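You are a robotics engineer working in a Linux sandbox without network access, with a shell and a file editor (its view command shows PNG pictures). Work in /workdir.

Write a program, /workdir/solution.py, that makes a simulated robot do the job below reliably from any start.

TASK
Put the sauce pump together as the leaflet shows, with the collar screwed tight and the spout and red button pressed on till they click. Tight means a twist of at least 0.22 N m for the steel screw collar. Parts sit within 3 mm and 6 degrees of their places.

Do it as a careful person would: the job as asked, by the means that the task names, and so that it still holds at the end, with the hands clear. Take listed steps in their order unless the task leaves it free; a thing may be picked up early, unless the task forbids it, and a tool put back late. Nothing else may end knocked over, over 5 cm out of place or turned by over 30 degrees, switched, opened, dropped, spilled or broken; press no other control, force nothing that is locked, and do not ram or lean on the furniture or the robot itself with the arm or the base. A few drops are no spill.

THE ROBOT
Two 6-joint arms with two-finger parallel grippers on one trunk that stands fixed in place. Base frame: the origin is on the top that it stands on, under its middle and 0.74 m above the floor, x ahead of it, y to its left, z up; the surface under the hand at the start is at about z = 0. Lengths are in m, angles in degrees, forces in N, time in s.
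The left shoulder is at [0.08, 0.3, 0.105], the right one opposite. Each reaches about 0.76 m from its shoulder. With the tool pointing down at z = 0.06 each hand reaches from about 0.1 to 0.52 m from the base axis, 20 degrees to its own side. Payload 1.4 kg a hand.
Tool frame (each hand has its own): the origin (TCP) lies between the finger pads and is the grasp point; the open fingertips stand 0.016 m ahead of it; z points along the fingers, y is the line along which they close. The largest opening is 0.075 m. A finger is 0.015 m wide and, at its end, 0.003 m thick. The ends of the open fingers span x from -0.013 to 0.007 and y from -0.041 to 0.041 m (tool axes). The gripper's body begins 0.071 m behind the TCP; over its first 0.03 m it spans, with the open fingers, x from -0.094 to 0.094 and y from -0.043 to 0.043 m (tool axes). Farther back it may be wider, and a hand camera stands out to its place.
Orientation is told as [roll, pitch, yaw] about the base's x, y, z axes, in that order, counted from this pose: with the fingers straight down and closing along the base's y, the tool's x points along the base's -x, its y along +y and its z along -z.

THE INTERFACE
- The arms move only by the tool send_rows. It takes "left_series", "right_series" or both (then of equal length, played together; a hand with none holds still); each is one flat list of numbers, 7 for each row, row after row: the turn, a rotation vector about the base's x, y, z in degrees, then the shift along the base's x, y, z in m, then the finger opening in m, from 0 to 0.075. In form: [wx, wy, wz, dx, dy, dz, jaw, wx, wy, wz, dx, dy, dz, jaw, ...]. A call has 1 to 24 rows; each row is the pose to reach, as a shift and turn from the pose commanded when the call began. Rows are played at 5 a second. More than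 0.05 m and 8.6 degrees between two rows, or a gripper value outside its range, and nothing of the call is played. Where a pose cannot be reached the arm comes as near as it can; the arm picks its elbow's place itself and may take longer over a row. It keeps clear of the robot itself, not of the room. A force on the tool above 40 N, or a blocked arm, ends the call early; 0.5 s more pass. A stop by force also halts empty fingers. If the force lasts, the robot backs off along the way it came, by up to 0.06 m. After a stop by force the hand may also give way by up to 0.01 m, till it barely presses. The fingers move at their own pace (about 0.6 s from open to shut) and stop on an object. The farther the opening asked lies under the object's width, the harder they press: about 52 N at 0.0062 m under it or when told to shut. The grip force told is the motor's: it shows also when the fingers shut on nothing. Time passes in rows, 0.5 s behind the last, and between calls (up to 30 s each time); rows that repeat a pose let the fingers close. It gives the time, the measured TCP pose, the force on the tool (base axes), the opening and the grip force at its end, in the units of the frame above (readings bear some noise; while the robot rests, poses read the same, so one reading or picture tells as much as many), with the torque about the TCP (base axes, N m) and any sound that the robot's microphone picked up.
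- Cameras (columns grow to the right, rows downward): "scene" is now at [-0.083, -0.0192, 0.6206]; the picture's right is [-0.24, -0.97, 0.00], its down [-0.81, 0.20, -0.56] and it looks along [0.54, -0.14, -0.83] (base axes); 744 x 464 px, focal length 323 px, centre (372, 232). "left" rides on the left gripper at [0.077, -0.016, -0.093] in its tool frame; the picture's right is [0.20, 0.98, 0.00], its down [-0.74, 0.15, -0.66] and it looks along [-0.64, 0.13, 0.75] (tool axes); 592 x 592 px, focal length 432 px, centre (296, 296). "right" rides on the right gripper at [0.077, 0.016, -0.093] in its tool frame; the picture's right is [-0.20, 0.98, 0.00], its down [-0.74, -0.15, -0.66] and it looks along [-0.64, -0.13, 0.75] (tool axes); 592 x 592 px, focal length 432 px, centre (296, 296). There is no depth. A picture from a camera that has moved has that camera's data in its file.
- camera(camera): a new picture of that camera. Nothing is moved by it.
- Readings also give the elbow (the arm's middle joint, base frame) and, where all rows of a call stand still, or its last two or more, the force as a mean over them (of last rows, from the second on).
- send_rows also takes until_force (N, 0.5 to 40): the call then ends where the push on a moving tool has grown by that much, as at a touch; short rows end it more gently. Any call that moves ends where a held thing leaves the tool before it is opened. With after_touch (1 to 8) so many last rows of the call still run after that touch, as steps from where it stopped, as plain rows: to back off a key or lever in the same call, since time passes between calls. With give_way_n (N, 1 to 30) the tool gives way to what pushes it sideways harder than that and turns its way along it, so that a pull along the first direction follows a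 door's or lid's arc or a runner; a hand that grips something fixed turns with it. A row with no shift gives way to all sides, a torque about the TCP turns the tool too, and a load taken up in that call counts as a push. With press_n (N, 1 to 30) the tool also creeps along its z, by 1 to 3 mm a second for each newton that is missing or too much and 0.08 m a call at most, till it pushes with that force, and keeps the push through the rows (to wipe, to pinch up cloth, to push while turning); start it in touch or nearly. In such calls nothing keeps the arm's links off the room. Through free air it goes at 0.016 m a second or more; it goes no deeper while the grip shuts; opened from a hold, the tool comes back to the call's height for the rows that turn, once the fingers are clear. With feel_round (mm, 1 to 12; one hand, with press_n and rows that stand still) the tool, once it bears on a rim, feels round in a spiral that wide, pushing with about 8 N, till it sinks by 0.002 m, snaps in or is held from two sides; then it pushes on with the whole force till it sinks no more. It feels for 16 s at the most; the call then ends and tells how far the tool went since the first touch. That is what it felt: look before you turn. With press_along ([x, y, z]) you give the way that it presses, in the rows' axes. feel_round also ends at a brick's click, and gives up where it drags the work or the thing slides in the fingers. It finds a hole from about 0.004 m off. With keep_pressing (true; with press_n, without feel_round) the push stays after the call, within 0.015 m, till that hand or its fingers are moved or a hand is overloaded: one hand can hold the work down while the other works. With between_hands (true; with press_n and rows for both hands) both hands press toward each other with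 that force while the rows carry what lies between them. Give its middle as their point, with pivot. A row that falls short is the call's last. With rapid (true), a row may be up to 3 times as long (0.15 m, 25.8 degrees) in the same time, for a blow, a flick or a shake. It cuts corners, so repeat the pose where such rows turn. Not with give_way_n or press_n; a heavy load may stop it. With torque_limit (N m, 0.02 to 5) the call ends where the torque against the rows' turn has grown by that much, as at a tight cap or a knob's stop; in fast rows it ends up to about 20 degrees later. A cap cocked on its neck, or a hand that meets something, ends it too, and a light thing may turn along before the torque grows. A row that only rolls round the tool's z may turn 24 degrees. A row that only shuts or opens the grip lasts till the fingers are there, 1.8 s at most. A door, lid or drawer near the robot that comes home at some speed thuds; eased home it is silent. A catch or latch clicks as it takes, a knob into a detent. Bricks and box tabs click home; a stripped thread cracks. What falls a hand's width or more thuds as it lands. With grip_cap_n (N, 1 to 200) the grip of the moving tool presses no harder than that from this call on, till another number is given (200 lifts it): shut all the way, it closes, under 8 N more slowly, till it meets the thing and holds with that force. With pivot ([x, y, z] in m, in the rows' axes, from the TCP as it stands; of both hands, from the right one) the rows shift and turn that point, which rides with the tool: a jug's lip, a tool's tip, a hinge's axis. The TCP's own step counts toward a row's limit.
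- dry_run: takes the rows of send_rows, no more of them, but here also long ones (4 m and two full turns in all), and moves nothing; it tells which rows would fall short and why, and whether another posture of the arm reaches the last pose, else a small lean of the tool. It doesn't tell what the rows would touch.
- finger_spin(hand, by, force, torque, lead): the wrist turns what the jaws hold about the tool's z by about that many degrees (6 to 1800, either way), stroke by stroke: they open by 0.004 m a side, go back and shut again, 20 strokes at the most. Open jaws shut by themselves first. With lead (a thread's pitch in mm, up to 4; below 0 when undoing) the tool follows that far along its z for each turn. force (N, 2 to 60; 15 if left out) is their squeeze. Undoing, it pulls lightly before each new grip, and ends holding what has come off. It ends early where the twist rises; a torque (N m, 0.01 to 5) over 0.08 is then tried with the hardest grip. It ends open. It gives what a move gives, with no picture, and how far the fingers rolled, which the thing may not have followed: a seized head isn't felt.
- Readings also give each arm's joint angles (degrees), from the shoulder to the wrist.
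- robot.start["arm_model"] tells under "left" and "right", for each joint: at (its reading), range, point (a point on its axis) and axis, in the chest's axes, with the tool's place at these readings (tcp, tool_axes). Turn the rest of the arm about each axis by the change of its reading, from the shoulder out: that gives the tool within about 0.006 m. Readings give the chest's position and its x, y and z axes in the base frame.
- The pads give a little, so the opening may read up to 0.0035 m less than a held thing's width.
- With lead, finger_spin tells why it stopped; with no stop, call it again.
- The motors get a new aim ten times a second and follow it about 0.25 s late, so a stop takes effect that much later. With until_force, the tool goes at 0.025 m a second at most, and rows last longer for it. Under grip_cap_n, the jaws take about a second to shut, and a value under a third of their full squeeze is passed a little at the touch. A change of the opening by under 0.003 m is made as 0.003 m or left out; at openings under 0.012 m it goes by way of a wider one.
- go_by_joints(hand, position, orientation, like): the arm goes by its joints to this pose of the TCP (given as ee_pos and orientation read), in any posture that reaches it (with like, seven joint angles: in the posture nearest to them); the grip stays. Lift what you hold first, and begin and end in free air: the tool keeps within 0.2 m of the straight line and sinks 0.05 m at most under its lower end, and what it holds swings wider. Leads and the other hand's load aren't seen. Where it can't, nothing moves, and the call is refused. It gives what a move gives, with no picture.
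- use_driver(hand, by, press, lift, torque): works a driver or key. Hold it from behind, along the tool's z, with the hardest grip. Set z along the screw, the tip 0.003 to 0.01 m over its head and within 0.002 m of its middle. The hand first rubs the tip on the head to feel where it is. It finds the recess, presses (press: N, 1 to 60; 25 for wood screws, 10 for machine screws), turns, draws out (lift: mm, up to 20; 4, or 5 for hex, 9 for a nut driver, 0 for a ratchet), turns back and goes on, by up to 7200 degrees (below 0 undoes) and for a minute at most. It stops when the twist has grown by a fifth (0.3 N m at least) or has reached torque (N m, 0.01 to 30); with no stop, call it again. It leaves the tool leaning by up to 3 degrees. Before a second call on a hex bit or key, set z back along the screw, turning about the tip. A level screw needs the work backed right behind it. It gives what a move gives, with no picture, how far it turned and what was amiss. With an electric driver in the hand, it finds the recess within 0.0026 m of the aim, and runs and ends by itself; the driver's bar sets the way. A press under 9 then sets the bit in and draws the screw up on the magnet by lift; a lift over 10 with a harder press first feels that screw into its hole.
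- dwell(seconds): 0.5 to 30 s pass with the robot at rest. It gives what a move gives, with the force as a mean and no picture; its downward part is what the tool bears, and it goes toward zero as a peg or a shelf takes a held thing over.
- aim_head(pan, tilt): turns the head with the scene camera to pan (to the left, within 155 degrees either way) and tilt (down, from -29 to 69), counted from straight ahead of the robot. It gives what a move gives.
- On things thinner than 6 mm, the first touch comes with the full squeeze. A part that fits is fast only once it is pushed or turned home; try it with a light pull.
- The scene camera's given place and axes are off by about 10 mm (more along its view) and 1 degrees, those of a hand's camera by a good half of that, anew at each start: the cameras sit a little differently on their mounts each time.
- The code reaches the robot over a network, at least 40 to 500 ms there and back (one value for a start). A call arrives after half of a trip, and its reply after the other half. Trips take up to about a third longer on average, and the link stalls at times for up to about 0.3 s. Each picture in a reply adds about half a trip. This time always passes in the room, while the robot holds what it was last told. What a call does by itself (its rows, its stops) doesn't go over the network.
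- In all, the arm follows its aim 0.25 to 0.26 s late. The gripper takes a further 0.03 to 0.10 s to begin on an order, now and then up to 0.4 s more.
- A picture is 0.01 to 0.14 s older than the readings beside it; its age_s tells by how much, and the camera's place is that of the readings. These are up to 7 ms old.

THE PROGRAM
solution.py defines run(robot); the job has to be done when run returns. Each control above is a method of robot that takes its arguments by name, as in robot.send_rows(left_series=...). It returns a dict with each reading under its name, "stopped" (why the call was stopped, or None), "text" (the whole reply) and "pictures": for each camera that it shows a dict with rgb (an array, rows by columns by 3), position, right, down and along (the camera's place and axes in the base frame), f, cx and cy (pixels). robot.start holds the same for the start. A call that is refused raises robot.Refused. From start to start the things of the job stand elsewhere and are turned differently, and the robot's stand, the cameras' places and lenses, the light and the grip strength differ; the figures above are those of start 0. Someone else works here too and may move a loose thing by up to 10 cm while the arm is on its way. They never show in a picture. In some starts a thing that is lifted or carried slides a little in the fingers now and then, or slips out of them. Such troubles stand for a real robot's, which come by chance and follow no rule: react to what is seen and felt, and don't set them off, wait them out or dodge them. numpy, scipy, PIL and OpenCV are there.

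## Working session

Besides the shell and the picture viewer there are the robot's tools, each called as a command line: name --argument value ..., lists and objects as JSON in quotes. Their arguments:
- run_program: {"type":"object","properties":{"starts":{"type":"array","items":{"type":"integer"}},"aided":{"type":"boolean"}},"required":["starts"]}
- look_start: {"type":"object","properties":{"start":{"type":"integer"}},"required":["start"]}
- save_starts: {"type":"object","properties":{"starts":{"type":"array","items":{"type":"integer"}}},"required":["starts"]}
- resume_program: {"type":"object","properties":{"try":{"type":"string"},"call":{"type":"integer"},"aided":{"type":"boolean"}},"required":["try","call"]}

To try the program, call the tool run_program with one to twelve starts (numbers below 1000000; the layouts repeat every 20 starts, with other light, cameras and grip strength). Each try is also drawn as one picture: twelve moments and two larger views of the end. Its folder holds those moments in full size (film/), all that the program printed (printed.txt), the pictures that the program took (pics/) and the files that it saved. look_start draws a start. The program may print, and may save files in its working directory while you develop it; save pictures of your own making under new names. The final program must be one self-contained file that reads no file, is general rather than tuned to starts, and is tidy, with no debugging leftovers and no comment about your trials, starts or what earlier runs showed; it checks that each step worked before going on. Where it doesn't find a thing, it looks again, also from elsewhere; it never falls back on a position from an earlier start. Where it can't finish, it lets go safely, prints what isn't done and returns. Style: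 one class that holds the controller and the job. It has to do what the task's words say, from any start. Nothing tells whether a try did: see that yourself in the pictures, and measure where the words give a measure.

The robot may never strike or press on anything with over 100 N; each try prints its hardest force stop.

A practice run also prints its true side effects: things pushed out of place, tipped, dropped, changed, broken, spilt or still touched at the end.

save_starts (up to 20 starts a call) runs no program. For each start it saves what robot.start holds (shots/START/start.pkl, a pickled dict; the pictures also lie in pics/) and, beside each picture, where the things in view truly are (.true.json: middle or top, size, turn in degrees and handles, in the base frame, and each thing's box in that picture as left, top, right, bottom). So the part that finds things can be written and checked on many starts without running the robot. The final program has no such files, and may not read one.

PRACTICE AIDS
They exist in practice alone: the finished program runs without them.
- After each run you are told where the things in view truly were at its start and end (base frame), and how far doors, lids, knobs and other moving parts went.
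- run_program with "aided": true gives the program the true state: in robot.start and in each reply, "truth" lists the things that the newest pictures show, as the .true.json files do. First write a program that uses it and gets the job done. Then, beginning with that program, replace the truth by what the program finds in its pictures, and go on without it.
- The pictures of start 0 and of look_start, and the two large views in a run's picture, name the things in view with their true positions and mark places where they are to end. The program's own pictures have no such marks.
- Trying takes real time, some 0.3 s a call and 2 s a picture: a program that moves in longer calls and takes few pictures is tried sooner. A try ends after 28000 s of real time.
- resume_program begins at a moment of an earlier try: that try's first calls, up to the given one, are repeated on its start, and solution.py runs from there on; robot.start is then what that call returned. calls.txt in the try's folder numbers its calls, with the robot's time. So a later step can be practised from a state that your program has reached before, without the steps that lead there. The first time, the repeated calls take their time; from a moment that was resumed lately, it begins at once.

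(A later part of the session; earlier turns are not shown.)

```bash
cd /workdir && cat src/b_vision.py
```

```text
# ------------------------------------------------------------------------------------------- pictures

def told_pose(picture):
    axes = np.array([picture["right"], picture["down"], picture["along"]]).T
    return pose(picture["position"], Rotation.from_matrix(axes).as_matrix())


def new_view(camera, picture):
    """A picture ready for use. Its cover holds the depth at which the robot's arms hide the room."""
    rgb = np.asarray(picture["rgb"], np.float32)
    return SimpleNamespace(camera=camera, rgb=rgb, told=told_pose(picture), focal=picture["f"], layers={},
                           centre=np.array([picture["cx"], picture["cy"]]) - 0.5,
                           cover=np.full(rgb.shape[:2], 9, np.float32))


def layer(make):
    """Keep what a function makes of a view with that view."""
    def kept(view, *arguments):
        if (make, arguments) not in view.layers:
            view.layers[make, arguments] = make(view, *arguments)
        return view.layers[make, arguments]
    return kept


def blur(image, sigma):
    return cv2.GaussianBlur(image, (0, 0), sigma)


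def disc(radius):
    return cv2.getStructuringElement(cv2.MORPH_ELLIPSE, (2 * int(radius) + 1,) * 2)


def ramp(value, low, high):
    return np.clip((value - low) / (high - low), 0, 1)


def rounded(value):
    """The nearest power of the root of two, so that like sizes share their tables."""
    return 2 ** (np.round(2 * np.log2(value)) / 2)


def slopes(image):
    return [np.atleast_3d(cv2.Sobel(image, cv2.CV_32F, *order)) / 8 for order in ((1, 0), (0, 1))]


def sample(image, spots):
    flat = spots.astype(np.float32).reshape(-1, spots.shape[-2], 2)
    values = cv2.remap(image, flat, None, cv2.INTER_LINEAR, borderMode=cv2.BORDER_REPLICATE)
    return values.reshape(spots.shape[:-1] + values.shape[2:])


def pixels(view, points):
    """Where points, given in the camera's frame, show in the picture."""
    return view.centre + view.focal * points[..., :2] / np.maximum(points[..., 2:], 0.001)


def in_sight(view, points):
    spots = pixels(view, points)
    inside = ((spots > 4) & (spots < 2 * view.centre - 4)).all(-1) & (points[..., 2] > 0.02)
    spots = np.where(inside[..., None], np.round(spots), 0).astype(int)
    return inside & (points[..., 2] < view.cover[spots[..., 1], spots[..., 0]])


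def zoom(view, frame):
    """Pixels for each mm at a thing, given in the camera's frame."""
    return rounded(view.focal / max(norm(frame[:3, 3]), 0.08) / 1000)


@layer
def tone(view):
    return blur(16 * np.sqrt(view.rgb + 4), 0.7)


@layer
def coils(view, scale):
    """Near 1 where strong edges lie close together, as on the spring."""
    busy = ramp(np.hypot(*slopes(tone(view))).mean(2), 3, 10)
    busy = cv2.morphologyEx(busy, cv2.MORPH_CLOSE, disc(1 + 2.5 * scale))
    return cv2.morphologyEx(busy, cv2.MORPH_OPEN, disc(1 + 6 * scale))


@layer
def edge_image(view, spring, scale):
    return blur(coils(view, scale), 0.5 + scale)[..., None] * np.float32(100 + 100 * scale) if spring else tone(view)


@layer
def grain(view, spring, scale, sigma):
    """The edges' direction as cosine and sine of the double angle, fading where there is no clear edge."""
    across, down = slopes(blur(edge_image(view, spring, scale), sigma / 2))
    field = np.stack([(across ** 2 - down ** 2).sum(2), 2 * (across * down).sum(2)], 2)
    field /= (across ** 2 + down ** 2).sum(2, keepdims=True) + np.float32(40 / max(sigma, 1))
    return blur(field, sigma)


@layer
def colours(view):
    """How well each pixel suits each of the things' colours, from 0 to 1."""
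    red, green, blue = cv2.split(blur(view.rgb, 0.6))
    top = np.maximum(np.maximum(red, green), blue)
    out = {"red": ramp((red - np.maximum(green, blue)) / (red + 20), 0.15, 0.35),
           "green": ramp((green - (red + blue) / 2) / (green + 20), 0.07, 0.14),
           "blue": ramp((blue - red) / (blue + 20), 0.27, 0.45),
           "black": ramp(top / np.percentile(top, 70), 0.56, 0.4)}
    out["pale"] = 1 - np.maximum.reduce(list(out.values()))
    out["steel"] = 1 - np.maximum(np.maximum(out["red"], out["blue"]), (out["black"] + out["green"]) / 2)
    return {name: image.astype(np.float32) for name, image in out.items()}


COLOUR = {"board": "green", "leaflet": "pale", "jar": "steel", "lid": "black", "barrel": "pale", "rest": "pale",
          "ball": "steel", "spring": "steel", "piston": "blue", "collar": "steel", "spout": "black", "button": "red"}


@layer
def suits(view, name, scale):
    return colours(view)[COLOUR[name]] * (coils(view, scale) if name == "spring" else 1)


def cover_hull(view, points, margin):
    """Note that the convex body round these points, given in the camera's frame, hides what is behind it."""
    if points[:, 2].min() > 0.005:
        hull = cv2.convexHull(np.clip(pixels(view, points), -9000, 9000).round().astype(np.int32))
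        mask = cv2.fillConvexPoly(np.zeros(view.cover.shape, np.uint8), hull, 1)
        cv2.polylines(mask, [hull], True, 1, 1 + 2 * int(margin))
        view.cover[(mask > 0) & (view.cover > points[:, 2].mean())] = points[:, 2].mean()


def cover_beads(view, centres, radii):
    for centre, spot, radius in zip(centres, pixels(view, centres), radii):
        if centre[2] > radius + 0.02 and np.abs(spot).max() < 3000:
            mask = np.zeros(view.cover.shape, np.uint8)
            cv2.circle(mask, spot.round().astype(int), int(2 + view.focal * radius / centre[2]), 1, -1)
            view.cover[(mask > 0) & (view.cover > centre[2])] = centre[2]


# ------------------------------------------------------------------------------------------- outlines

def hidden(name, eye, points):
    """Which points the thing hides from the eye, all given in the thing's frame."""
    out = np.zeros(len(points), bool)
    for piece in SHAPES[name] if name != "ball" else ():
        start = within(piece, points)
        ray = within(piece, eye) - start + 1e-9
        low = np.array([-piece.a - piece.radius, -piece.b - piece.radius, piece.low]) + 0.0003
        high = np.array([piece.a + piece.radius, piece.b + piece.radius, piece.high]) - 0.0003
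        ends = np.array([low - start, high - start]) / ray
        enter, leave = np.maximum(ends.min(0).max(1), 0), np.minimum(ends.max(0).min(1), 1)
        hit = np.flatnonzero(leave > enter)
        if len(hit):
            inside = start[hit, :2] + np.linspace(enter[hit], leave[hit], 9)[..., None] * ray[hit, :2]
            out[hit] |= (norm(np.maximum(np.abs(inside) - (piece.a, piece.b), 0), axis=2) < piece.radius - 0.0003).any(0)
    return out


def outline(name, eye, step):
    """Points on the edges and contours of a thing that an eye sees, and the directions of the lines there."""
    if name == "ball":
        round_about = rim(0.008, 0, 0, step)[1]
        ray = unit(eye - middle(name))
        axes = np.array([unit(np.cross(ray, Z)), np.cross(ray, unit(np.cross(ray, Z)))])
        return middle(name) + 0.008 * round_about @ axes, np.cross(ray, round_about @ axes)
    points, lines = [], []
    for piece in SHAPES[name]:
        here, along = [], []
        rims = [(piece.radius, piece.high), (piece.bore, piece.high), (piece.radius, piece.low)]
        for radius, height in rims[:3 if piece.high - piece.low > 0.0015 else 2]:
            if radius:
                ring, normals = rim(radius, piece.a, piece.b, step)
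                here.append(at_height(ring, height))
                along.append(at_height(normals[:, ::-1] * (-1, 1), 0))
        heights = np.linspace(piece.low, piece.high, 2 * int((piece.high - piece.low) / step) + 1)[1::2]
        for corner, side in product(set(product((piece.a, -piece.a), (piece.b, -piece.b))), (1, -1)):
            ray = within(piece, eye)[:2] - corner
            angle = np.arctan2(ray[1], ray[0]) + side * np.arccos(min(piece.radius / norm(ray), 1))
            normal = np.array([np.cos(angle), np.sin(angle)])
            if (normal * corner >= 0).all():
                here.append(np.c_[np.tile(corner + piece.radius * normal, (len(heights), 1)), heights])
                along.append(np.tile(Z, (len(heights), 1)))
        points.append(without(piece, np.vstack(here)))
        lines.append(without(piece, np.vstack(along)) - without(piece, np.zeros(3)))
    points, lines = np.vstack(points), np.vstack(lines)
    shown = ~hidden(name, eye, points)
    return points[shown], lines[shown]


def unhidden(view, seen, name, points):
    """Which points of a thing show, with all things' poses given in the camera's frame."""
    points = carry(seen[name], points)
    shown, ray = in_sight(view, points), unit(carry(seen[name], middle(name)))
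    for other, frame in seen.items():
        near = norm(np.cross(carry(frame, middle(other)), ray)) < size(other) + 1.5 * size(name)
        if near and other not in (name, "board"):
            back = inv(frame)
            shown &= ~hidden(other, back[:3, 3], carry(back, points))
    return shown


def traced(view, seen, name):
    """A thing's visible outline: the points in its own frame, their pixels, and the normals in the picture."""
    frame = seen[name]
    spacing = (2.5 if view.camera == "scene" else 4) * (3 if name in ("board", "leaflet") else 1)
    points, lines = outline(name, inv(frame)[:3, 3], spacing / zoom(view, frame) / 1000)
    shown = unhidden(view, seen, name, points)
    points, lines = points[shown], lines[shown]
    spots = pixels(view, carry(frame, points))
    along = unit(pixels(view, carry(frame, points + lines * 1e-4)) - spots)
    return points, spots, along[:, ::-1] * (1, -1)


def agreement(field, spots, normals):
    """How well the picture's edges run along an outline at each of its points, from -1 to 1."""
    doubled = np.c_[normals[:, 0] ** 2 - normals[:, 1] ** 2, 2 * normals[:, 0] * normals[:, 1]]
    return (sample(field, spots) * doubled).sum(-1)


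def nearest_edges(image, spots, normals, reach):
    """For each outline point, the offset along its normal to the best edge within reach, and its strength."""
    steps = np.arange(-reach - 2, reach + 3)
    across = spots[:, None] + steps[:, None] * normals[:, None]
    profile = sum(np.atleast_3d(sample(image, across + side * normals[:, None, ::-1] * (1, -1))) for side in (-1.5, 0, 1.5))
    slope = norm(profile[:, 2:] - profile[:, :-2], axis=2) / 6
    before, here, after = slope[:, :-2], slope[:, 1:-1], slope[:, 2:]
    peak = (here >= before) & (here > after)
    offset = steps[2:-2] + peak * (before - after) / np.minimum(before - 2 * here + after, -1e-6) / 2
    best = np.arange(len(spots)), (peak * here / (here + 8) * np.exp(-1.4 * (offset / reach) ** 2)).argmax(1)
    return offset[best], (here * peak)[best]


def misfit_colour(view, seen, name, frames):
    """The share of a thing's visible surface that has the wrong colour, for each pose in the camera's frame."""
    points = core(name)
    points = points[unhidden(view, seen, name, points)]
    if not len(points):
        return 0
    return 1 - sample(suits(view, name, zoom(view, seen[name])), pixels(view, carry(frames, points))).mean(-1)


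def evidence(view, seen, name, frames, blurred_by):
    """How much speaks for a thing standing at each of several nearby poses, given in the camera's frame."""
    points, _, normals = traced(view, seen, name)
    if len(points) < 6:
        return np.zeros(len(frames))
    scale = zoom(view, seen[name])
    field = grain(view, name == "spring", scale if name == "spring" else 0, rounded(max(blurred_by * scale, 0.8)))
    fit = agreement(field, pixels(view, carry(frames, points)), normals).mean(-1)
    par = 0.2 if COLOUR[name] in ("pale", "steel", "green") else -0.05
    return len(points) * (fit - par - 0.7 * misfit_colour(view, seen, name, frames))


def support(view, seen, name):
    """The share of a thing's visible outline that lies on edges of the picture, and the number of its points."""
    _, spots, normals = traced(view, seen, name)
    if len(spots) < 6:
        return 0, 0
    scale = zoom(view, seen[name])
    source = (True, scale) if name == "spring" else (False, 0)
    slack = 1 + scale * (1 if name == "spring" else 0.25)
    offset, strength = nearest_edges(edge_image(view, *source), spots, normals, int(slack + 1.5))
    along = agreement(grain(view, *source, 1), spots + offset[:, None] * normals, normals)
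    share = (ramp(np.abs(offset), slack + 0.5, slack - 0.5) * ramp(strength, 1, 3) * ramp(along, 0, 0.2)).mean()
    return share * (1 - ramp(misfit_colour(view, seen, name, seen[name]), 0.25, 0.9)), len(spots)


def adjust(layout, spreads, names, reaches, start):
    """Fit unknowns of the given spreads so that the named things' outlines fall on the pictures' edges.

    layout turns stacks of trial values, keyed like spreads, into views with the things' poses in their cameras' frames.
    """
    spread = np.concatenate(list(spreads.values()))
    cuts = np.cumsum([len(values) for values in spreads.values()])[:-1]
    state = np.concatenate([start.get(key, 0 * values) for key, values in spreads.items()]) / np.maximum(spread, 1e-9)
    probes = np.eye(len(spread) + 1)[:, 1:] / 1000
    for reach in reaches:
        rows = [np.zeros((0, len(spread) + 2))]
        for view, stacks in layout(dict(zip(spreads, np.split((state + probes) * spread, cuts, 1)))):
            stacks = {name: np.broadcast_to(frames, (len(probes), 4, 4)) for name, frames in stacks.items()}
            seen = {name: frames[0] for name, frames in stacks.items()}
            for name in names:
                points, spots, normals = traced(view, seen, name)
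                if len(points):
                    image = edge_image(view, name == "spring", zoom(view, seen[name]) if name == "spring" else 0)
                    near = max(2, reach // 2) if view.camera == "scene" else reach
                    moved = ((pixels(view, carry(stacks[name][1:], points)) - spots) * normals).sum(-1).T * 1000
                    offset, strength = nearest_edges(image, spots, normals, near)
                    scatter = max(near / 4, 0.6) * (3 if name == "spring" else 1)
                    rows.append(np.c_[moved / scatter, offset / scatter, strength])
        rows, change = np.vstack(rows), np.zeros(len(spread))
        slope, offset, strength = rows[:, :-2], rows[:, -2], rows[:, -1]
        for softness in (4, 2, 1.5, 1.5, 1.5):
            weight = strength / (strength + 6) / (1 + ((offset - slope @ change) / softness) ** 2) ** 2 / 3
            change = np.linalg.solve(slope.T @ (slope * weight[:, None]) + np.eye(len(spread)), slope.T @ (weight * offset) - state)
        state += change
    return dict(zip(spreads, np.split(state * spread, cuts)))


def finger_misfit(view, mount, opening, spots):
    """The distance in pixels from these spots to the fingers' outline, as a camera on this mount sees it."""
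    gaps = []
    for finger in pixels(view, carry(inv(mount), finger_corners(opening)[:, :-1].reshape(-1, 3))).reshape(2, -1, 4, 2):
        for corners in np.concatenate([finger[:-1], finger[1:]], 1):
            hull = corners[cv2.convexHull(corners.astype(np.float32), returnPoints=False)[:, 0]]
            normals = unit(np.roll(hull, -1, 0) - hull)[:, ::-1] * (1, -1)
            gaps.append((spots @ normals.T - (normals * hull).sum(1)).max(1))
    return np.min(gaps, 0)


def find_mount(view, told, opening):
    """Where a hand camera truly sits on its tool, from the outline of the dark fingers on a light ground."""
    light = blur(view.rgb.max(2), 0.6)
    level = cv2.threshold(light.astype(np.uint8), 0, 1, cv2.THRESH_OTSU)[0]
    labels = cv2.connectedComponents(cv2.morphologyEx(np.uint8(light < level), cv2.MORPH_OPEN, disc(2)))[1]
    fingers = np.isin(labels, labels[-150:-30]) & (labels > 0)
    spots = np.vstack(cv2.findContours(np.uint8(fingers), cv2.RETR_LIST, cv2.CHAIN_APPROX_NONE)[0])[::3, 0].astype(float)
    spots = spots[((spots > (5, 120)) & (spots < 2 * view.centre - (5, 120))).all(1)]
    normals = unit(sample(np.dstack(slopes(light)), spots))
    offset, strength = nearest_edges(light, spots, normals, 3)
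    spots = (spots + offset[:, None] * normals)[strength > 8]
    spread, state = np.array([0.005] * 3 + [0.4] * 3), np.zeros(6)
    for scatter in (30, 15, 8, 4, 2, 1):
        def residuals(trial):
            gap = finger_misfit(view, nudged(told, trial * spread), opening, spots) / scatter
            return np.r_[0.6 * gap / np.sqrt(1 + gap ** 2), trial]
        state = least_squares(residuals, state, max_nfev=8).x
    return nudged(told, state * spread), np.mean(np.abs(residuals(state)[:-6]) < 0.4)


def on_level(view, eye, spots, height):
    """Where the rays through these pixels meet a level plane."""
    rays = at_height((spots - view.centre) / view.focal, 1) @ eye[:3, :3].T
    return eye[:3, 3] + rays * ((height - eye[2, 3]) / rays[:, 2:])


def square(step, count):
    """Level shifts of up to so many steps each way."""
    steps = step * np.arange(-count, count + 1)
    return at_height(np.array(list(product(steps, steps))), 0)


def attitudes(name, board, place, fineness):
    """The ways in which a thing may rest near a place: upright, lying, or tipped over the board's edge."""
    upright = spin(Z, np.arange(0, PERIOD.get(name, 1), fineness))
    depth, outward = board_edge(board, place)
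    floors = {BOARD_TOP * (depth + slack > 0) for slack in (-0.015, 0.015)}
    turns = [(turn, floor) for turn in upright for floor in floors]
    if name in ("barrel", "spring", "piston"):
        lying = spin(Z, np.arange(0, 360, fineness)) @ spin(Y, {"barrel": 87.7, "spring": 90, "piston": 95.3}[name])
        turns += [(turn, floor) for turn in lying for floor in floors]
    if -size(name) - 0.02 < depth < 0.02:
        tips = {"jar": (9,), "lid": (9,), "spout": (16,), "collar": (21,), "button": (30,)}.get(name, (30, 42, 54, 66))
        turns += [(spin(np.cross(Z, outward), tip) @ turn, 0) for turn in upright for tip in tips if name not in ("ball", "rest")]
    return [laid(name, pose(turn=turn), floor) for turn, floor in turns]


def can_rest(name, frame, things):
    """Whether a thing could stay in this pose: borne by the board or the table, and inside nothing else."""
    points = carry(frame, np.vstack(skin(name)))
    depth = board_edge(things["board"], carry(frame, middle(name)))[0]
    sunk = (floor_under(things["board"], points, 0.005) - points[:, 2]).max() + SHAPES[name][0].low
    borne = depth > -0.012 if lowest(name, frame) > BOARD_TOP / 2 else depth < 0.004 and sunk < 0.005
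    clear = min(norm((points - arm_foot(hand))[:, :2], axis=1).min() for hand in SIDE) > 0.055
    return borne and clear and all(distance(other, carry(inv(things[other]), points)).min() > -0.008
                                   for other in things if other not in (name, "board"))


def unexplained(view, seen):
    """Which pixels show neither the arms, nor a known thing, nor the board's green edge."""
    mask, green = np.uint8(view.cover < 1), cv2.dilate(np.uint8(colours(view)["green"] > 0.5), disc(2))
    for name, frame in seen.items():
        for points in skin(name):
            points = carry(frame, points)
            if (points[:, 2] > 0.02).any():
                spots = np.clip(pixels(view, points), -9000, 9000).round().astype(np.int32)
                if name == "board":
                    for ring in np.split(spots, 2):
                        mask |= cv2.polylines(0 * green, [cv2.convexHull(ring)], True, 1, 3) & green
                else:
                    cv2.fillConvexPoly(mask, cv2.convexHull(spots), 1)
    return cv2.dilate(mask, disc(3)) == 0
```

```bash
cd /workdir && cat src/d_see.py
```

```text
    # ---- seeing

    def look(self, camera):
        view = new_view(camera, self.robot.camera(camera=camera)["pictures"][camera])
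        view.joints = {hand: self.joints(hand) for hand in SIDE}
        view.openings = {hand: self.reading[hand + "_width"] for hand in SIDE}
        view.play = np.zeros(6)
        view.n = getattr(self.robot, 'n', 0)  # dev
        self.cover(view)
        return view

    def eye(self, view, steps):
        """The true pose of a view's camera, with trial steps of the calibration and of this view alone."""
        still = np.zeros(6)
        if view.camera == "scene":
            return view.told @ nudged(self.mount["scene"], steps.get("scene", still))
        tool = self.arm(view.camera, view.joints[view.camera], steps.get(view.camera, 0))[0]
        return nudged(tool, view.play + steps.get(id(view), still)) @ self.mount[view.camera]

    def cover(self, view):
        """Mark where the arms are in the way."""
        view.cover[:] = 9
        back = inv(self.eye(view, {}))
        for hand in SIDE:
            tool, places = self.arm(hand, view.joints[hand])
            for finger in carry(back @ tool, finger_corners(view.openings[hand]).reshape(-1, 3)).reshape(2, -1, 4, 3):
                for corners in np.concatenate([finger[:-1], finger[1:]], 1):
                    cover_hull(view, corners, 3 if hand == view.camera else 4)
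            if hand == view.camera:
                view.cover[-100:] = 0
            else:
                for frame, beads_here in ((tool, body_beads(hand)), (np.eye(4), link_beads(places))):
                    cover_beads(view, carry(back @ frame, beads_here[:, :3]), np.minimum(beads_here[:, 3] + 0.003, 0.043))

    def moved(self, steps):
        """The things' poses after these steps. What is loose stays on its ground, what is built goes with the pump."""
        frames = dict(self.things)
        for name in frames.keys() & steps.keys():
            frames[name] = nudged(frames[name], steps[name], middle(name))
            if name not in self.built:
                frames[name] = laid(name, frames[name], lowest(name, self.things[name]))
        if "pump" in steps:
            shift = nudged(self.things["jar"], steps["pump"], NECK) @ inv(self.things["jar"])
            frames.update({name: shift @ frames[name] for name in self.built})
        return frames

    def regripped(self, steps):
        """The held part's pose in the tool frame after these steps."""
        return nudged(self.load.grip, steps.get(self.load.name, np.zeros(6)), inv(self.load.grip)[:3, 3])

    def seen(self, view, steps=None):
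        """The poses of all things in the frame of a view's camera."""
        steps = steps or {}
        frames = self.moved(steps)
        if self.load:
            hand = self.load.hand
            frames[self.load.name] = self.arm(hand, view.joints[hand], steps.get(hand, 0))[0] @ self.regripped(steps)
        back = inv(self.eye(view, steps))
        return {name: back @ frame for name, frame in frames.items()}

    def freedom(self, name, shift=0.01):
        """How far a thing's pose may be off, in place and turn."""
        if self.load and name == self.load.name:
            return np.array([0.004, 0.001, 0.004, 1.5, 4, 1.5])
        if name in self.built:
            return np.array([0.0003, 0.0003, 0.0005, 0.3, 0.3, 0.3]) * (name != "jar")
        tip = 10 * (2 < slant(self.things[name]) < 80)
        return np.array([shift, shift, 0, tip, tip, 10])

    def estimate(self, views, names, reaches, more, start):
        """The steps that fit the named things, and any more unknowns, to the views."""
        spreads = {**{name: self.freedom(name) for name in names}, **more}
        return adjust(lambda trial: [(view, self.seen(view, trial)) for view in views], spreads, names, reaches, start)

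    def fit(self, views, names, reaches, more=None, starts=({},)):
        """Fit from each of the starts, and take over the result that the views bear out best."""
        results = [self.estimate(views, names, reaches, more or {}, start) for start in starts]
        steps = max(results, key=lambda result: self.shows(views, names, result)[0] if len(results) > 1 else 0)
        self.things = self.moved(steps)
        self.mount["scene"] = nudged(self.mount["scene"], steps.get("scene", np.zeros(6)))
        self.trim = {hand: self.trim[hand] + steps.get(hand, 0) for hand in SIDE}
        if self.load:
            self.load.grip = self.regripped(steps)
        for view in views:
            view.play = view.play + steps.get(id(view), 0)

    def shows(self, views, names, steps=None):
        """The share of these things' outlines that the views bear out, and the number of points looked at."""
        shares, counts = np.array([support(view, self.seen(view, steps), name) for view in views for name in names]).T
        return shares @ counts / max(counts.sum(), 1), counts.sum()

    def likely_places(self, name, view, count):
        """Where on and round the board a view has unexplained edges with a thing's colour."""
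        places = np.array(list(product(np.arange(-0.25, 0.25, 0.005), np.arange(-0.5, 0.5, 0.005), [BOARD_TOP])))
        places = carry(self.things["board"], places) + middle(name)
        points = carry(inv(self.eye(view, {})), places)
        shown = in_sight(view, points) & (places[:, 0] > 0.08) & (np.abs(places[:, 1]) < 0.56)
        if shown.any():
            scale = zoom(view, pose(np.median(points[shown], 0)))
            free = unexplained(view, self.seen(view)) + np.float32(0.15)
            busy = ramp(norm(np.dstack(slopes(tone(view) - blur(tone(view), 4))), axis=2), 3, 9)
            cue = blur(busy * free, 4 * scale) * suits(view, name, scale) * free
            width = {"jar": 35, "lid": 25, "barrel": 14}.get(name, 9)
            score = sample(blur(cue, width * scale), pixels(view, points)[None])[0] * shown
            for _ in range(count):
                if score.max() > 0.02:
                    yield places[score.argmax()]
                    score *= norm(places - places[score.argmax()], axis=1) > 0.025 + size(name) / 3

    def guesses(self, name, view, near):
        """Poses in which a thing may rest, near a place or wherever a view suggests, the likeliest first."""
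        step = 0.0015 + 0.043 * size(name)
        shifts, best = pose(square(step, 12 if name in ("barrel", "piston") else 8)), {}
        seen, eye = self.seen(view), self.eye(view, {})
        count = {"collar": 16, "jar": 3, "lid": 3, "button": 3}.get(name, 7)
        for index, place in enumerate(self.likely_places(name, view, count) if near is None else [near]):
            for attitude in attitudes(name, self.things["board"], place, np.degrees(2 * step / size(name))):
                centre, ray = carry(attitude, middle(name)), place - eye[:3, 3]
                base = pose(place + ray * (centre - place)[2] / ray[2] - centre) @ attitude
                score = evidence(view, {**seen, name: inv(eye) @ base}, name, inv(eye) @ shifts @ base, 640 * step)
                kind = index, lowest(name, attitude) > 0.006, slant(attitude) // 12, slant(attitude) > 80 and bearing(attitude[:3, 2]) // 120
                if score.max() > best.get(kind, (-np.inf,))[0]:
                    best[kind] = score.max(), shifts[score.argmax()] @ base
        ranked = sorted(best.values(), key=lambda guess: -guess[0])
        return (frame for _, frame in ranked if can_rest(name, frame, self.things)
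                and not any(same_place(name, frame, wrong, 3) for wrong in self.refuted.get(name, ())))

    def find(self, name, views, near=None):
        """Search the first view for a thing and check the guesses in all views. Tells whether it was found."""
        self.things.pop(name, None)
        results = []
        for guess in islice(self.guesses(name, views[0], near), 8):
            self.things[name] = guess
            self.fit(views, [name], (12, 8, 4, 3))
            share, count = self.shows(views, [name])
            frame = self.things.pop(name)
            if can_rest(name, frame, self.things):
                results.append((count * (share - 0.35) * (1.1 if slant(frame) < 1 else 1), share, frame))
        weight, share, frame = max(results, key=lambda result: result[0], default=(0, 0, None))
        self.note = (round(weight), round(float(share), 2))  # dev
        self.say('find', name, self.note)  # dev
        if share > 0.45 and weight > 6:
            self.things[name] = frame
        return name in self.things

    def read_label(self, views):
        """Turn the jar's pose round if its label is on the other side. Tells how clear that is."""
        patch = np.array(list(product(np.linspace(-0.03, 0.03, 9), [-0.0505], np.linspace(0.05, 0.07, 5))))
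        vote = 0
        for view, side in product(views, (1, -1)):
            seen, points = self.seen(view), patch * (1, side, 1)
            facing = max(-side * unit(inv(seen["jar"])[:3, 3] - points[22])[1] - 0.1, 0)
            red = sample(colours(view)["red"], pixels(view, carry(seen["jar"], points))[None])[0]
            vote += side * facing * ((red - 0.2) * unhidden(view, seen, "jar", points)).mean()
        if vote < 0:
            self.things["jar"] = self.things["jar"] @ turned(Z, 180)
        return abs(vote)

    def find_board(self, view):
        """The board, whose known size also corrects the scene camera, and the leaflet behind it."""
        green = cv2.morphologyEx(np.uint8(colours(view)["green"] > 0.5), cv2.MORPH_OPEN, disc(2))
        _, labels, stats, _ = cv2.connectedComponentsWithStats(green)
        areas = stats[:, cv2.CC_STAT_AREA] * (np.arange(len(stats)) > 0)
        spots = np.argwhere(np.isin(labels, np.flatnonzero(areas > max(areas.max() / 10, 500))))[:, ::-1]
        if not len(spots):
            return False
        centre, _, angle = cv2.minAreaRect(on_level(view, view.told, spots, BOARD_TOP)[:, :2].astype(np.float32))
        self.things["board"] = pose((*centre, 0), spin(Z, wrapped(angle, 90)))
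        self.fit([view], ["board"], (20, 12, 6, 4), {"scene": SCENE_SPREAD})
        seen, back, trials = self.seen(view), inv(self.eye(view, {})), []
        for side, yaw in product((-0.2, 0, 0.2), range(-12, 13, 3)):
            base = pose(self.things["board"][:3, 3] + (0.18, side, 0), spin(Z, yaw))
            frames = pose(square(0.006, 17)) @ base
            score = evidence(view, {**seen, "leaflet": back @ base}, "leaflet", back @ frames, 4)
            trials.append((score.max(), frames[score.argmax()]))
        self.things["leaflet"] = max(trials, key=lambda trial: trial[0])[1]
        self.fit([view], ["board", "leaflet"], (10, 6, 4), {"scene": SCENE_SPREAD})
        return self.shows([view], ["board"])[0] > 0.4

    def search(self, views, names, spreads, blurred_by, count=500):
        """Search at random, ever more finely, for the steps under which the views show the named things."""
        spread = np.concatenate(list(spreads.values()))
        cuts = np.cumsum([len(values) for values in spreads.values()])[:-1]
        best = np.zeros((1, len(spread)))
        for width, softness in ((1, 1), (0.5, 0.75), (0.3, 0.55), (0.15, 0.35), (0.08, 0.2)):
            trials = np.vstack([best, self.chance.choice(best, count) + width * self.chance.normal(size=(count, len(spread)))])
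            steps, score = dict(zip(spreads, np.split(trials * spread, cuts, 1))), -(trials ** 2).sum(1) / 4
            for view in views:
                stacks = {name: np.broadcast_to(frames, (len(trials), 4, 4)) for name, frames in self.seen(view, steps).items()}
                seen = {name: frames[0] for name, frames in stacks.items()}
                score += sum(evidence(view, seen, name, stacks[name], softness * blurred_by) * (1 + 2 * (name in LANDMARKS))
                             for name in names)
            best = trials[np.argsort(-score)[:15]]
        return dict(zip(spreads, np.split(best[0] * spread, cuts)))

    def rough_trim(self, views):
        """Search for an arm's joint offsets: steps under which its views show the known things, or None."""
        hand, names = views[0].camera, list(self.things)
        spread = ARM_SPREAD + np.r_[1, np.zeros(5), 0.01, 0.01, 0]
        spreads = {hand: spread} | dict.fromkeys(names, np.zeros(6)) | {id(view): PLAY_SPREAD for view in views}
        for _ in range(4):
            steps = self.estimate(views, names, (16, 12, 8, 5, 4), spreads, self.search(views, names, {hand: spread}, 14, 1500))
            self.note += [round(min(self.shows([view], names, steps)[0] for view in views), 2)]  # dev
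            if min(self.shows([view], names, steps)[0] for view in views) > 0.4:
                return {key: step for key, step in steps.items() if key not in names}
        return None

    def register(self, view):
        """Correct what is known of a hand's pose, for the posture that it has now, by the things in its view."""
        names, spreads = [name for name in self.things if name != "spring"], {view.camera: DRIFT_SPREAD}
        things, starts = self.things, ({}, self.search([view], names, spreads, 6))
        self.fit([view], names, (10, 7, 5, 3), {name: self.freedom(name) / 10 for name in names} | spreads, starts)
        self.things = things

    def review(self, views):
        """Find anew what the views don't show in its known place; the first is searched. Tells whether a thing moved."""
        before = dict(self.things)
        if self.built and self.missed(views[0], self.built):
            wide = {"pump": PUMP_SPREAD * (18, 18, 0, 0, 0, 10)}
            starts = {}, *(self.search(views[:1], self.built, wide, 20, 2000) for _ in range(3))
            self.fit(views, self.built, (12, 8, 5, 3), wide, starts)
        for name in FINDING_ORDER:
            if name in before and name not in self.built and self.missed(views[0], [name]) and not self.find(name, views):
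                self.things[name] = before[name]
        if "ball" in self.things.keys() - set(self.built) and norm((before["ball"] - before["rest"])[:2, 3]) < 0.008:
            self.things["ball"] = self.things["rest"] @ inv(before["rest"]) @ before["ball"]
        return not all(same_place(name, before[name], self.things[name]) for name in before)

    def missed(self, view, names):
        """Whether a view should show these things, and doesn't."""
        slack = {view.camera: SCENE_SPREAD / 20} if view.camera == "scene" else {}
        share, count = self.shows([view], names, self.estimate([view], names, (4, 4), slack, {}))
        return count > 12 and share < 0.35

    def calibrate(self, scene, views):
        """Fit both arms' joint offsets, the scene camera and the known things to all these views at once."""
        start = {}
        self.note = []  # dev
        for hand in SIDE:
            start.update(self.rough_trim([view for view in views if view.camera == hand]) or {})
            if hand not in start:
                return False
        spreads = {name: self.freedom(name, 0.05) for name in self.things} | {id(view): PLAY_SPREAD for view in views}
        spreads |= {"scene": SCENE_SPREAD, "left": ARM_SPREAD, "right": ARM_SPREAD}
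        self.fit([scene, *views], list(self.things), (8, 6, 4, 3, 3), spreads, [start])
        self.calibrated = dict(self.trim)
        for view in (scene, *views):
            self.cover(view)
        return True
```

```bash
cd /workdir && cat src/e_plan.py src/f_job.py exp/lib.py exp/cur.py dev.py
```

```text
    # ---- planning

    def spheres(self, hand, joints, opening, spare=()):
        """Centres and radii of spheres that wrap an arm and its load, at each of these joint readings."""
        tools, places = self.arm(hand, joints)
        rigid = [at_height(finger_points(opening), 0), body_beads(hand)]
        if self.load and self.load.hand == hand and self.load.name not in spare:
            rigid.append(at_height(carry(self.load.grip, np.vstack(skin(self.load.name))), 0))
        rigid, links = np.vstack(rigid), link_beads(places)
        return np.concatenate([carry(tools, rigid[:, :3]), links[..., :3]], -2), np.r_[rigid[:, 3], links.reshape(-1, 22, 4)[0, :, 3]]

    def gaps(self, hand, joints, opening, spare=(), other=None):
        """At each of these joint readings, the least gap to the floor, and to the things, the robot and the room.

        other holds the joint readings of the other arm, which is left out without them.
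        """
        centres, radii = self.spheres(hand, joints, opening, spare)
        own = np.c_[centres[0, -22:-19], radii[-22:-19]]
        centres, radii = np.delete(centres, np.s_[-22:-15], 1), np.delete(radii, np.s_[-22:-15])
        floor = (centres[..., 2] - radii - floor_under(self.things["board"], centres, -0.005)).min(1)
        gap = (np.minimum(0.66 - centres[..., 0], 0.56 - centres[..., 1]) - radii).min(1)
        for name in self.things.keys() - {"board", *spare}:
            local = carry(inv(self.things[name]), centres)
            near = (norm(local - middle(name), axis=-1) < size(name) + 0.09).any(0)
            gap = np.minimum(gap, (distance(name, local[:, near], name == "jar") - radii[near]).min(1, initial=9))
        robot = np.vstack([MAST, own])
        if other is not None:
            points, sizes = self.spheres(OTHER[hand], other, OPEN)
            robot = np.vstack([robot, np.c_[points, sizes + 0.05][::2]])
        apart = cdist(centres[:, ::2].reshape(-1, 3), robot[:, :3]) - robot[:, 3]
        return floor, np.minimum(gap, (apart.min(1).reshape(len(centres), -1) - radii[::2]).min(1) - 0.005)

    def ease(self, hand, tools, opening, spare=(), other=None):
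        """How easily the hand takes each of a stack of tool poses, from 0 for not at all to 1."""
        joints = self.solve(hand, tools)
        ease = ramp(joint_room(joints), 1, 16)
        if ease.any():
            floor, gap = self.gaps(hand, joints[ease > 0], opening, spare, other)
            ease[ease > 0] = np.minimum(ease[ease > 0], ramp(gap, 0.001, 0.014) * (floor > -0.002))
        return ease

    def route(self, hand, goal):
        """Joint readings by way of which the arm gets to a tool pose clear of everything, or None."""
        ends = np.array([self.joints(hand), self.solve(hand, goal)])
        if joint_room(ends[1]) < 0:
            return None
        rise = (self.solve(hand, stance(hand, *PARKED)) - ends) * (0, 1, 1, 1, 1, 0)
        best = np.inf, None
        for shares in sorted(product((0, 0.2, 0.5, 1), repeat=2), key=sum):
            stops = [*(ends + rise * np.array(shares)[:, None]), ends[1]]
            way = joint_way([ends[0], *stops], 0.012)
            places = forward(way)[0][:, :3, 3]
            gap = np.minimum(*self.gaps(hand, way, self.opening[hand], other=self.joints(OTHER[hand])))
            need = np.minimum(*[gap[end] - 0.002 + 0.15 * norm(places - places[end], axis=1) for end in (0, -1)])
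            lack = (np.minimum(need, 0.03) - gap).max()
            if lack <= 0:
                return stops
            if lack < best[0] and (gap > np.minimum(need - 0.012, 0.005)).all():
                best = lack, stops
        return best[1]

    def seats(self, name):
        """The poses that a part may have on the jar, at the height of the jar's foot."""
        return self.things["jar"] @ turned(Z, np.arange(0, 360, PERIOD.get(name, 10)))

    def seat_ease(self, hand, name, seats, hold):
        """How easily the hand brings a part, held like this, down into each of these seats."""
        part = PARTS[name]
        heights = np.array([part.entry + 0.02, release_height(name)])
        tools = seats[..., None, :, :] @ pose(heights[:, None] * Z) @ hold[..., None, :, :]
        return self.ease(hand, tools, gape(name), (name, *self.built[1:])).min(-1)

    def grasps(self, name, frame):
        """The ways to take a part from this pose and seat it, the best first: merit, hand and hold."""
        part, options = PARTS[name], []
        leans = np.arange(10, 95, 5 if slant(frame) < 2 else 10) if slant(frame) > 2 else part.lean + np.arange(-10, 30, 5)
        grid = holds(name, np.arange(0, 360, 10)[:, None], leans)
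        ends = [np.eye(4), pose(2 * middle(name), spin(X, 180))] if name == "spring" else [np.eye(4)]
        for hand, end in product(SIDE, ends):
            tools = frame @ end @ grid
            taking = np.minimum.reduce([self.ease(hand, tools, gape(name), (name,)),
                                        self.ease(hand, tools @ BACK_OFF, gape(name), (name,)),
                                        self.ease(hand, LIFT @ tools, gape(name), (name,))])
            if name in PERIOD:
                seating = self.seat_ease(hand, name, self.seats(name)[:, None, None], grid).max(0)
                taking *= distance(name, carry(grid, finger_points(part.width + 0.004))).min(-1) > 0
            else:
                seating = self.seat_ease(hand, name, self.things["jar"], grid).max(0)
            tip = np.abs(tools[..., 2, 1])
            roll = np.nan_to_num(np.abs(self.solve(hand, tools)[..., 4:]).sum(-1))
            merit = np.minimum(taking, seating) * (1 - np.abs(leans - part.lean) / 120 - roll / 1500) * ramp(tip, 0.75, 0.1)
            merit *= 1 - 0.3 * ramp(norm(frame[:3, 3] - arm_foot(hand)), 0.35, 0.65)
            best = np.unravel_index(merit.argmax(), merit.shape)
            options.append((merit[best], hand, end @ grid[best]))
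        return max(options, key=lambda option: option[0])

    # ---- skills

    def travel(self, hand, goal):
        """Bring the tool to a pose through free air."""
        self.trim[hand] = self.calibrated[hand]
        stops = self.route(hand, goal)
        if stops is None: self.goal = goal; self.mark('noway')  # dev
        if stops is None or self.swing(hand, stops):
            raise RuntimeError(f"the {hand} hand finds no free way")

    def park(self, hand):
        if norm((self.tool(hand) - stance(hand, *PARKED))[:3, 3]) > 0.02:
            self.travel(hand, stance(hand, *PARKED))

    def grip(self, hand, opening, **options):
        """Open or shut the fingers where they are. Tells how far apart they end."""
        self.opening[hand] = opening
        self.act("send_rows", **{hand + "_series": [0, 0, 0, 0, 0, 0, opening] * 2}, **options)
        return self.reading[hand + "_width"]

    def survey(self):
        """Lift the arms out of the way, calibrate them and find the things."""
        for hand in SIDE:
            place = self.tool(hand)[:3, 3]
            rising = pose(place + np.linspace(0.02, 0.11, 5)[:, None] * Z, tool_turn(0, [1, 4, 10, 16, 22]))
            self.play(hand, np.minimum(self.solve(hand, rising), JOINT_HIGH - 2))
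            self.swing(hand, [self.solve(hand, stance(hand, *PARKED))])
        self.act("aim_head", pan=0, tilt=55)
        views = []
        for hand in SIDE:
            self.mount[hand] = find_mount(self.look(hand), self.told_mount[hand], self.reading[hand + "_width"])[0]
            for numbers in SURVEY:
                self.swing(hand, [self.solve(hand, stance(hand, *numbers))])
                views.append(self.look(hand))
            self.swing(hand, [self.solve(hand, stance(hand, *PARKED))])
        scene = self.look("scene")
        if not (self.find_board(scene) and self.find("lid", [scene]) and self.find("jar", [scene]) and self.calibrate(scene, views)):
            raise RuntimeError("the work place isn't as expected")
        for name in FINDING_ORDER:
            self.find(name, [scene, *views])
        for name in FINDING_ORDER:
            if name not in self.things and not any(self.find(name, [view, scene]) for view in views):
                self.seek(name)
        self.things["ball"] = pose(0.01 * Z) @ self.things["rest"]
        self.read_label([scene, *views])
        self.built = ["jar"]
        self.snap([scene, views[0], views[3]], 'survey')  # dev

    def seek(self, name):
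        """Look for a thing from one place after another. Tells whether it was found."""
        for hand in SIDE:
            self.park(hand)
        scene = self.look("scene")
        if self.find(name, [scene]):
            return True
        for hand in SIDE:
            for numbers in (*LOOKOUTS, *SURVEY):
                if self.route(hand, stance(hand, *numbers)) is not None:
                    self.travel(hand, stance(hand, *numbers))
                    view = self.look(hand)
                    self.register(view)
                    if self.find(name, [view, scene]):
                        return True
            self.park(hand)
        self.refuted.pop(name, None)
        return False

    def confirm(self, name, hand):
        """Measure a part's pose with the hand close to it. Tells whether the part and all else are as planned for."""
        view, scene, planned = self.look(hand), self.look("scene"), self.things[name]
        if self.review([scene]):
            return False
        self.register(view)
        starts = {}, self.search([view], [name], {name: self.freedom(name) / 3}, 3)
        self.fit([view], [name], (8, 5, 3, 3), {hand: DRIFT_SPREAD / 4}, starts)
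        fitted = self.things[name]
        self.say('seen', round(self.shows([view], [name])[0], 2), (fitted - planned)[:3, 3] * 1000, (self.trim[hand] - self.calibrated[hand]) * np.r_[[1] * 6, [1000] * 3])  # dev
        self.snap([view], 'take_' + name)  # dev
        if self.shows([view], [name])[0] < 0.6:
            if not self.find(name, [view, scene], carry(planned, middle(name))):
                self.refuted.setdefault(name, []).append(planned)
                self.find(name, [scene, view])
            if name not in self.things or not same_place(name, fitted, self.things[name]):
                return False
            self.things[name] = fitted
        return same_place(name, planned, fitted, 2.5)

    def take(self, name):
        """Pick a part up in a way that lets it be seated."""
        for _ in range(5):
            if name not in self.things and not self.seek(name):
                raise RuntimeError(f"the {name} can't be found")
            merit, hand, hold = self.grasps(name, self.things[name])
            self.say('take', name, hand, round(merit, 2), 'lean', round(180 - slant(hold)))  # dev
            self.park(OTHER[hand])
            self.opening[hand] = gape(name)
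            self.travel(hand, self.things[name] @ hold @ BACK_OFF)
            if self.confirm(name, hand):
                break
        else:
            raise RuntimeError(f"the {name} doesn't show clearly")
        goal = self.things[name] @ hold
        self.glide(hand, goal @ pose(-0.008 * Z), 0.015)
        self.settle(hand, goal, within=0.0012)
        width = self.grip(hand, 0)
        self.tell(hand, 'shut')  # dev
        if abs(width + 0.0015 - PARTS[name].width) > 0.004:
            raise RuntimeError(f"the {hand} hand missed the {name}")
        grip = inv(self.tool(hand)) @ self.things.pop(name)
        grip[1, 3] -= carry(grip, PARTS[name].pinch * Z)[1]
        self.load = SimpleNamespace(hand=hand, name=name, width=width, grip=grip)
        self.glide(hand, LIFT @ self.tool(hand), 0.012)

    def watch(self, hand, spot, other):
        """Have the idle hand look at a spot from the side, clear of the other arm at these joint readings."""
        azimuth, lean, far = np.array(list(product(np.arange(-120, 130, 10), (30, 40, 50), (0.24, 0.27, 0.3, 0.34)))).T
        turns = tool_turn(azimuth, lean)
        tools = pose(spot, turns) @ pose(-carry(self.mount[hand], far[:, None] * unit((0, -0.25, 1))))
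        across = np.abs(np.sin(np.radians(azimuth - bearing(self.arm(OTHER[hand], other[0])[0][:3, 2]))))
        ease = np.minimum.reduce([self.ease(hand, tools @ pose(0.015 * Z), OPEN, other=joints) for joints in other])
        merit = ease * (0.3 + across) * (0.6 - far) * (1 - np.abs(lean - 40) / 200)
        self.opening[hand] = OPEN
        self.say('watch', hand, np.round(ease[merit.argmax()], 2), azimuth[merit.argmax()], lean[merit.argmax()], far[merit.argmax()], across[merit.argmax()].round(2))  # dev
        if norm((tools[merit.argmax()] - self.tool(hand))[:3, 3]) > 0.01:
            self.travel(hand, tools[merit.argmax()])

    def aim(self, height):
        """The tool pose that holds the part straight over its base, with its foot at this height on the jar."""
        hand, name, jar = self.load.hand, self.load.name, self.things["jar"]
        base, held = inv(jar) @ self.things[PARTS[name].base], inv(jar) @ self.tool(hand) @ self.load.grip
        mouth = carry(base, 2 * middle(PARTS[name].base))
        yaw = bearing(held[:3, 0])
        yaw -= wrapped(yaw, PERIOD[name]) if name in PERIOD else 0
        return jar @ pose((*mouth[:2], height), spin(Z, yaw)) @ inv(self.load.grip)

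    def bring(self):
        """Carry the held part over the pump and steer it there by both hands' cameras."""
        hand, name, part = self.load.hand, self.load.name, PARTS[self.load.name]
        seats, hold = self.seats(name), inv(self.load.grip)
        tools = seats @ pose((part.entry + 0.02) * Z) @ hold
        roll = np.nan_to_num(np.abs(self.solve(hand, tools)[:, 4:]).sum(-1))
        best = (self.seat_ease(hand, name, seats, hold) * (1 - roll / 500)).argmax()
        self.travel(hand, tools[best])
        low = seats[best] @ pose(release_height(name) * Z) @ hold
        self.watch(OTHER[hand], carry(self.things["jar"], (part.entry + 0.01) * Z), self.solve(hand, np.array([tools[best], low])))
        self.steer(0.007)

    def sight(self, views, first):
        """Fit the held part, the pump and both hands' poses to a picture from each hand."""
        name = self.load.name
        if first:
            for view in views:
                self.register(view)
            starts = {}, *(self.search(views, [name], {name: self.freedom(name)}, 3) for _ in range(2))
            self.fit(views, [name], (10, 7, 5, 3), {}, starts)
        spreads = dict.fromkeys(SIDE, DRIFT_SPREAD / 2) | dict.fromkeys(LANDMARKS, PLAY_SPREAD) | {"pump": PUMP_SPREAD}
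        self.fit(views, [name, *self.built, *LANDMARKS], (6, 4, 3, 3, 2), spreads)

    def steer(self, gap, rounds=3):
        hand, name, part = self.load.hand, self.load.name, PARTS[self.load.name]
        for count in range(rounds):
            views = [self.look(hand), self.look(OTHER[hand])]
            before = self.load.grip, self.things['jar'], self.tool(hand)  # dev
            self.sight(views, count == 0)
            goal = self.aim(part.entry + gap)
            miss = (goal @ self.load.grip - self.tool(hand) @ self.load.grip)[:3, 3]
            self.say('steer', 'miss', miss * 1000, vector_of(goal @ inv(self.tool(hand))), 'grip', (self.load.grip - before[0])[:3, 3] * 1000, vector_of(self.load.grip @ inv(before[0])), 'jar', (self.things['jar'] - before[1])[:2, 3] * 1000, 'tool', (self.tool(hand) - before[2])[:3, 3] * 1000, np.array([[100 * self.shows([v], [n])[0] for v in views] for n in (name, part.base)]).ravel().astype(int))  # dev
            self.snap(views, 'steer_' + name)  # dev
            if norm(miss[:2]) < 0.0007 and abs(miss[2]) < 0.003:
                break
            self.settle(hand, goal, self.load.grip[:3, 3])
def take(b,name):
    for k in range(3):
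        try: b.take(name); b.bring(); return
        except RuntimeError as e:
            b.say('TROUBLE',e)
            if b.load: raise
            for h in SIDE:
                if b.opening[h]<0.01: b.grip(h,0.05)
                b.park(h)
            b.things.pop(name,None)
def let_go(b,height=None):
    hand,name=b.load.hand,b.load.name
    F=b.tool(hand)@b.load.grip; b.load=None
    b.grip(hand,gape(name)); F[2,3]=b.things['jar'][2,3]+(height or PARTS[name].seat)
    b.things[name]=F; b.built.append(name)
    b.glide(hand,pose(0.025*Z)@b.tool(hand)@pose(-0.03*Z),0.012)
def truth(b,*names):
    for t in b.robot.truth or []:
        if t['name'].split()[-1] in names: b.say('TRUE',t['name'].split()[-1],t['centre'],'yaw',t['yaw'],'tilt',t['tilt'],t['foot_top_z'])
def rel(b): return (inv(b.things['jar'])@b.tool(b.load.hand)@b.load.grip)[:3,3]*1000
def insert(b):
    h,name=b.load.hand,b.load.name; part=PARTS[name]
    b.settle(h,b.aim(part.entry+0.002),b.load.grip[:3,3]); b.say('over',rel(b))
    b.glide(h,b.aim(max(part.entry-0.007,release_height(name)-0.001)),0.003); b.tell(h,'down'); b.say(rel(b))
    if rel(b)[2]>part.entry*1000-3.5 and name!='ball':
        b.act('send_rows',**{h+'_series':[0,0,0,0,0,0,0]*4},press_n=5,press_along=[0,0,-1],feel_round=4); b.tell(h,'feel'); b.say(rel(b))
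    b.glide(h,b.aim(release_height(name)),0.005,until_force=10); b.tell(h,'deep'); b.say(rel(b))
def check(b,h,name):
    V=[b.look(h),b.look(OTHER[h])]; b.snap(V,'after_'+name); truth(b,*b.built[-2:]); b.mark(name+'_on')
def take(b,name):
    for k in range(3):
        try: b.take(name); b.bring(); return
        except RuntimeError as e:
            b.say('TROUBLE',e)
            if b.load: raise
            for h in SIDE:
                if b.opening[h]<0.01: b.grip(h,0.05)
                b.park(h)
            b.things.pop(name,None)
def let_go(b,height=None):
    hand,name=b.load.hand,b.load.name
    F=b.tool(hand)@b.load.grip; b.load=None
    b.grip(hand,gape(name)); F[2,3]=b.things['jar'][2,3]+(height or PARTS[name].seat)
    b.things[name]=F; b.built.append(name)
    b.glide(hand,pose(0.025*Z)@b.tool(hand)@pose(-0.03*Z),0.012)
def truth(b,*names):
    for t in b.robot.truth or []:
        if t['name'].split()[-1] in names: b.say('TRUE',t['name'].split()[-1],t['centre'],'yaw',t['yaw'],'tilt',t['tilt'],t['foot_top_z'])
def rel(b): return (inv(b.things['jar'])@b.tool(b.load.hand)@b.load.grip)[:3,3]*1000
def insert(b):
    h,name=b.load.hand,b.load.name; part=PARTS[name]
    b.settle(h,b.aim(part.entry+0.002),b.load.grip[:3,3]); b.say('over',rel(b))
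    b.glide(h,b.aim(max(part.entry-0.007,release_height(name)-0.001)),0.003); b.tell(h,'down'); b.say(rel(b))
    if rel(b)[2]>part.entry*1000-3.5 and name!='ball':
        b.act('send_rows',**{h+'_series':[0,0,0,0,0,0,0]*4},press_n=5,press_along=[0,0,-1],feel_round=4); b.tell(h,'feel'); b.say(rel(b))
    b.glide(h,b.aim(release_height(name)),0.005,until_force=10); b.tell(h,'deep'); b.say(rel(b))
def check(b,h,name):
    V=[b.look(h),b.look(OTHER[h])]; b.snap(V,'after_'+name); truth(b,*b.built[-2:]); b.mark(name+'_on')
def run(robot):
    b=PumpBuilder(Logged(robot))
    b.survey(); b.mark('survey')
    for name in ('lid','barrel','ball','spring','piston'):
        take(b,name); h=b.load.hand; truth(b,name); b.mark(name+'_over')
        insert(b); let_go(b); check(b,h,name)
from devlog import Logged
import pickle, os
np.set_printoptions(suppress=True,precision=1,linewidth=200,legacy='1.25')
def _say(self,*a):
    if isinstance(self.robot,Logged):
        with open('dev.txt','a') as f: print(f"[{self.robot.n} {self.reading['t']:.0f}s]",*a,file=f)
    elif os.environ.get('SAY'): print(*a)
def _state(self): return {k:v for k,v in self.__dict__.items() if k not in('robot','reading','views','note')}
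def _mark(self,tag):
    if isinstance(self.robot,Logged):
        pickle.dump(_state(self),open(f'st_{tag}.pkl','wb')); self.say('MARK',tag)
def _draw(b,view,names=None,sc=2,steps=None,cover=False):
    im=view.rgb[:,:,::-1].astype(np.uint8).copy()
    if cover: im[view.cover<5]=im[view.cover<5]//2+np.uint8([60,0,0])
    im=cv2.resize(im,None,fx=sc,fy=sc,interpolation=cv2.INTER_CUBIC); seen=b.seen(view,steps)
    for n in names or seen:
        for u in traced(view,seen,n)[1]: cv2.circle(im,tuple(np.round(((u+.5)*sc-.5)*16).astype(int)),int(16*.45*max(1,sc/2)),(255,0,255),-1,cv2.LINE_AA,4)
    return im
def _snap(self,views,tag,names=None):
    if isinstance(self.robot,Logged):
        cv2.imwrite(f'd_{self.robot.n:03d}_{tag}.jpg',np.hstack([cv2.resize(_draw(self,v,names,sc=1),(592,592)) if v.camera=='scene' else _draw(self,v,names,sc=1) for v in views]))
        pickle.dump((_state(self),[{k:w for k,w in v.__dict__.items() if k not in('rgb','layers','cover')} for v in views]),open(f'd_{self.robot.n:03d}_{tag}.pkl','wb'))
def _resume(robot,path,n):
    b=PumpBuilder.__new__(PumpBuilder); b.__dict__.update(pickle.load(open(path,'rb'))); b.robot=Logged(robot); b.__dict__.setdefault('heading',dict.fromkeys(SIDE,np.zeros(6))); b.reading=robot.start; b.robot.n=n; return b
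def _tell(self,hand,tag=''):
    r=self.reading; rest=' '.join(dict.fromkeys(l for l in r['text'].split('\n') if not l.startswith(('left_','right_','t:','chest','head','left joints','right joints'))))
    self.say(tag,'tcp',self.tool(hand)[:3,3]*1000,'F',np.array(r.get(hand+'_mean force',r[hand+'_contact_force'])),'T',np.array(r[hand+'_wrist_torque'])*100,'w %.1f g %.0f'%(r[hand+'_width']*1000,r[hand+'_grasp_force']),'|',rest[:300])
PumpBuilder.say=_say; PumpBuilder.mark=_mark; PumpBuilder.snap=_snap; PumpBuilder.tell=_tell
```

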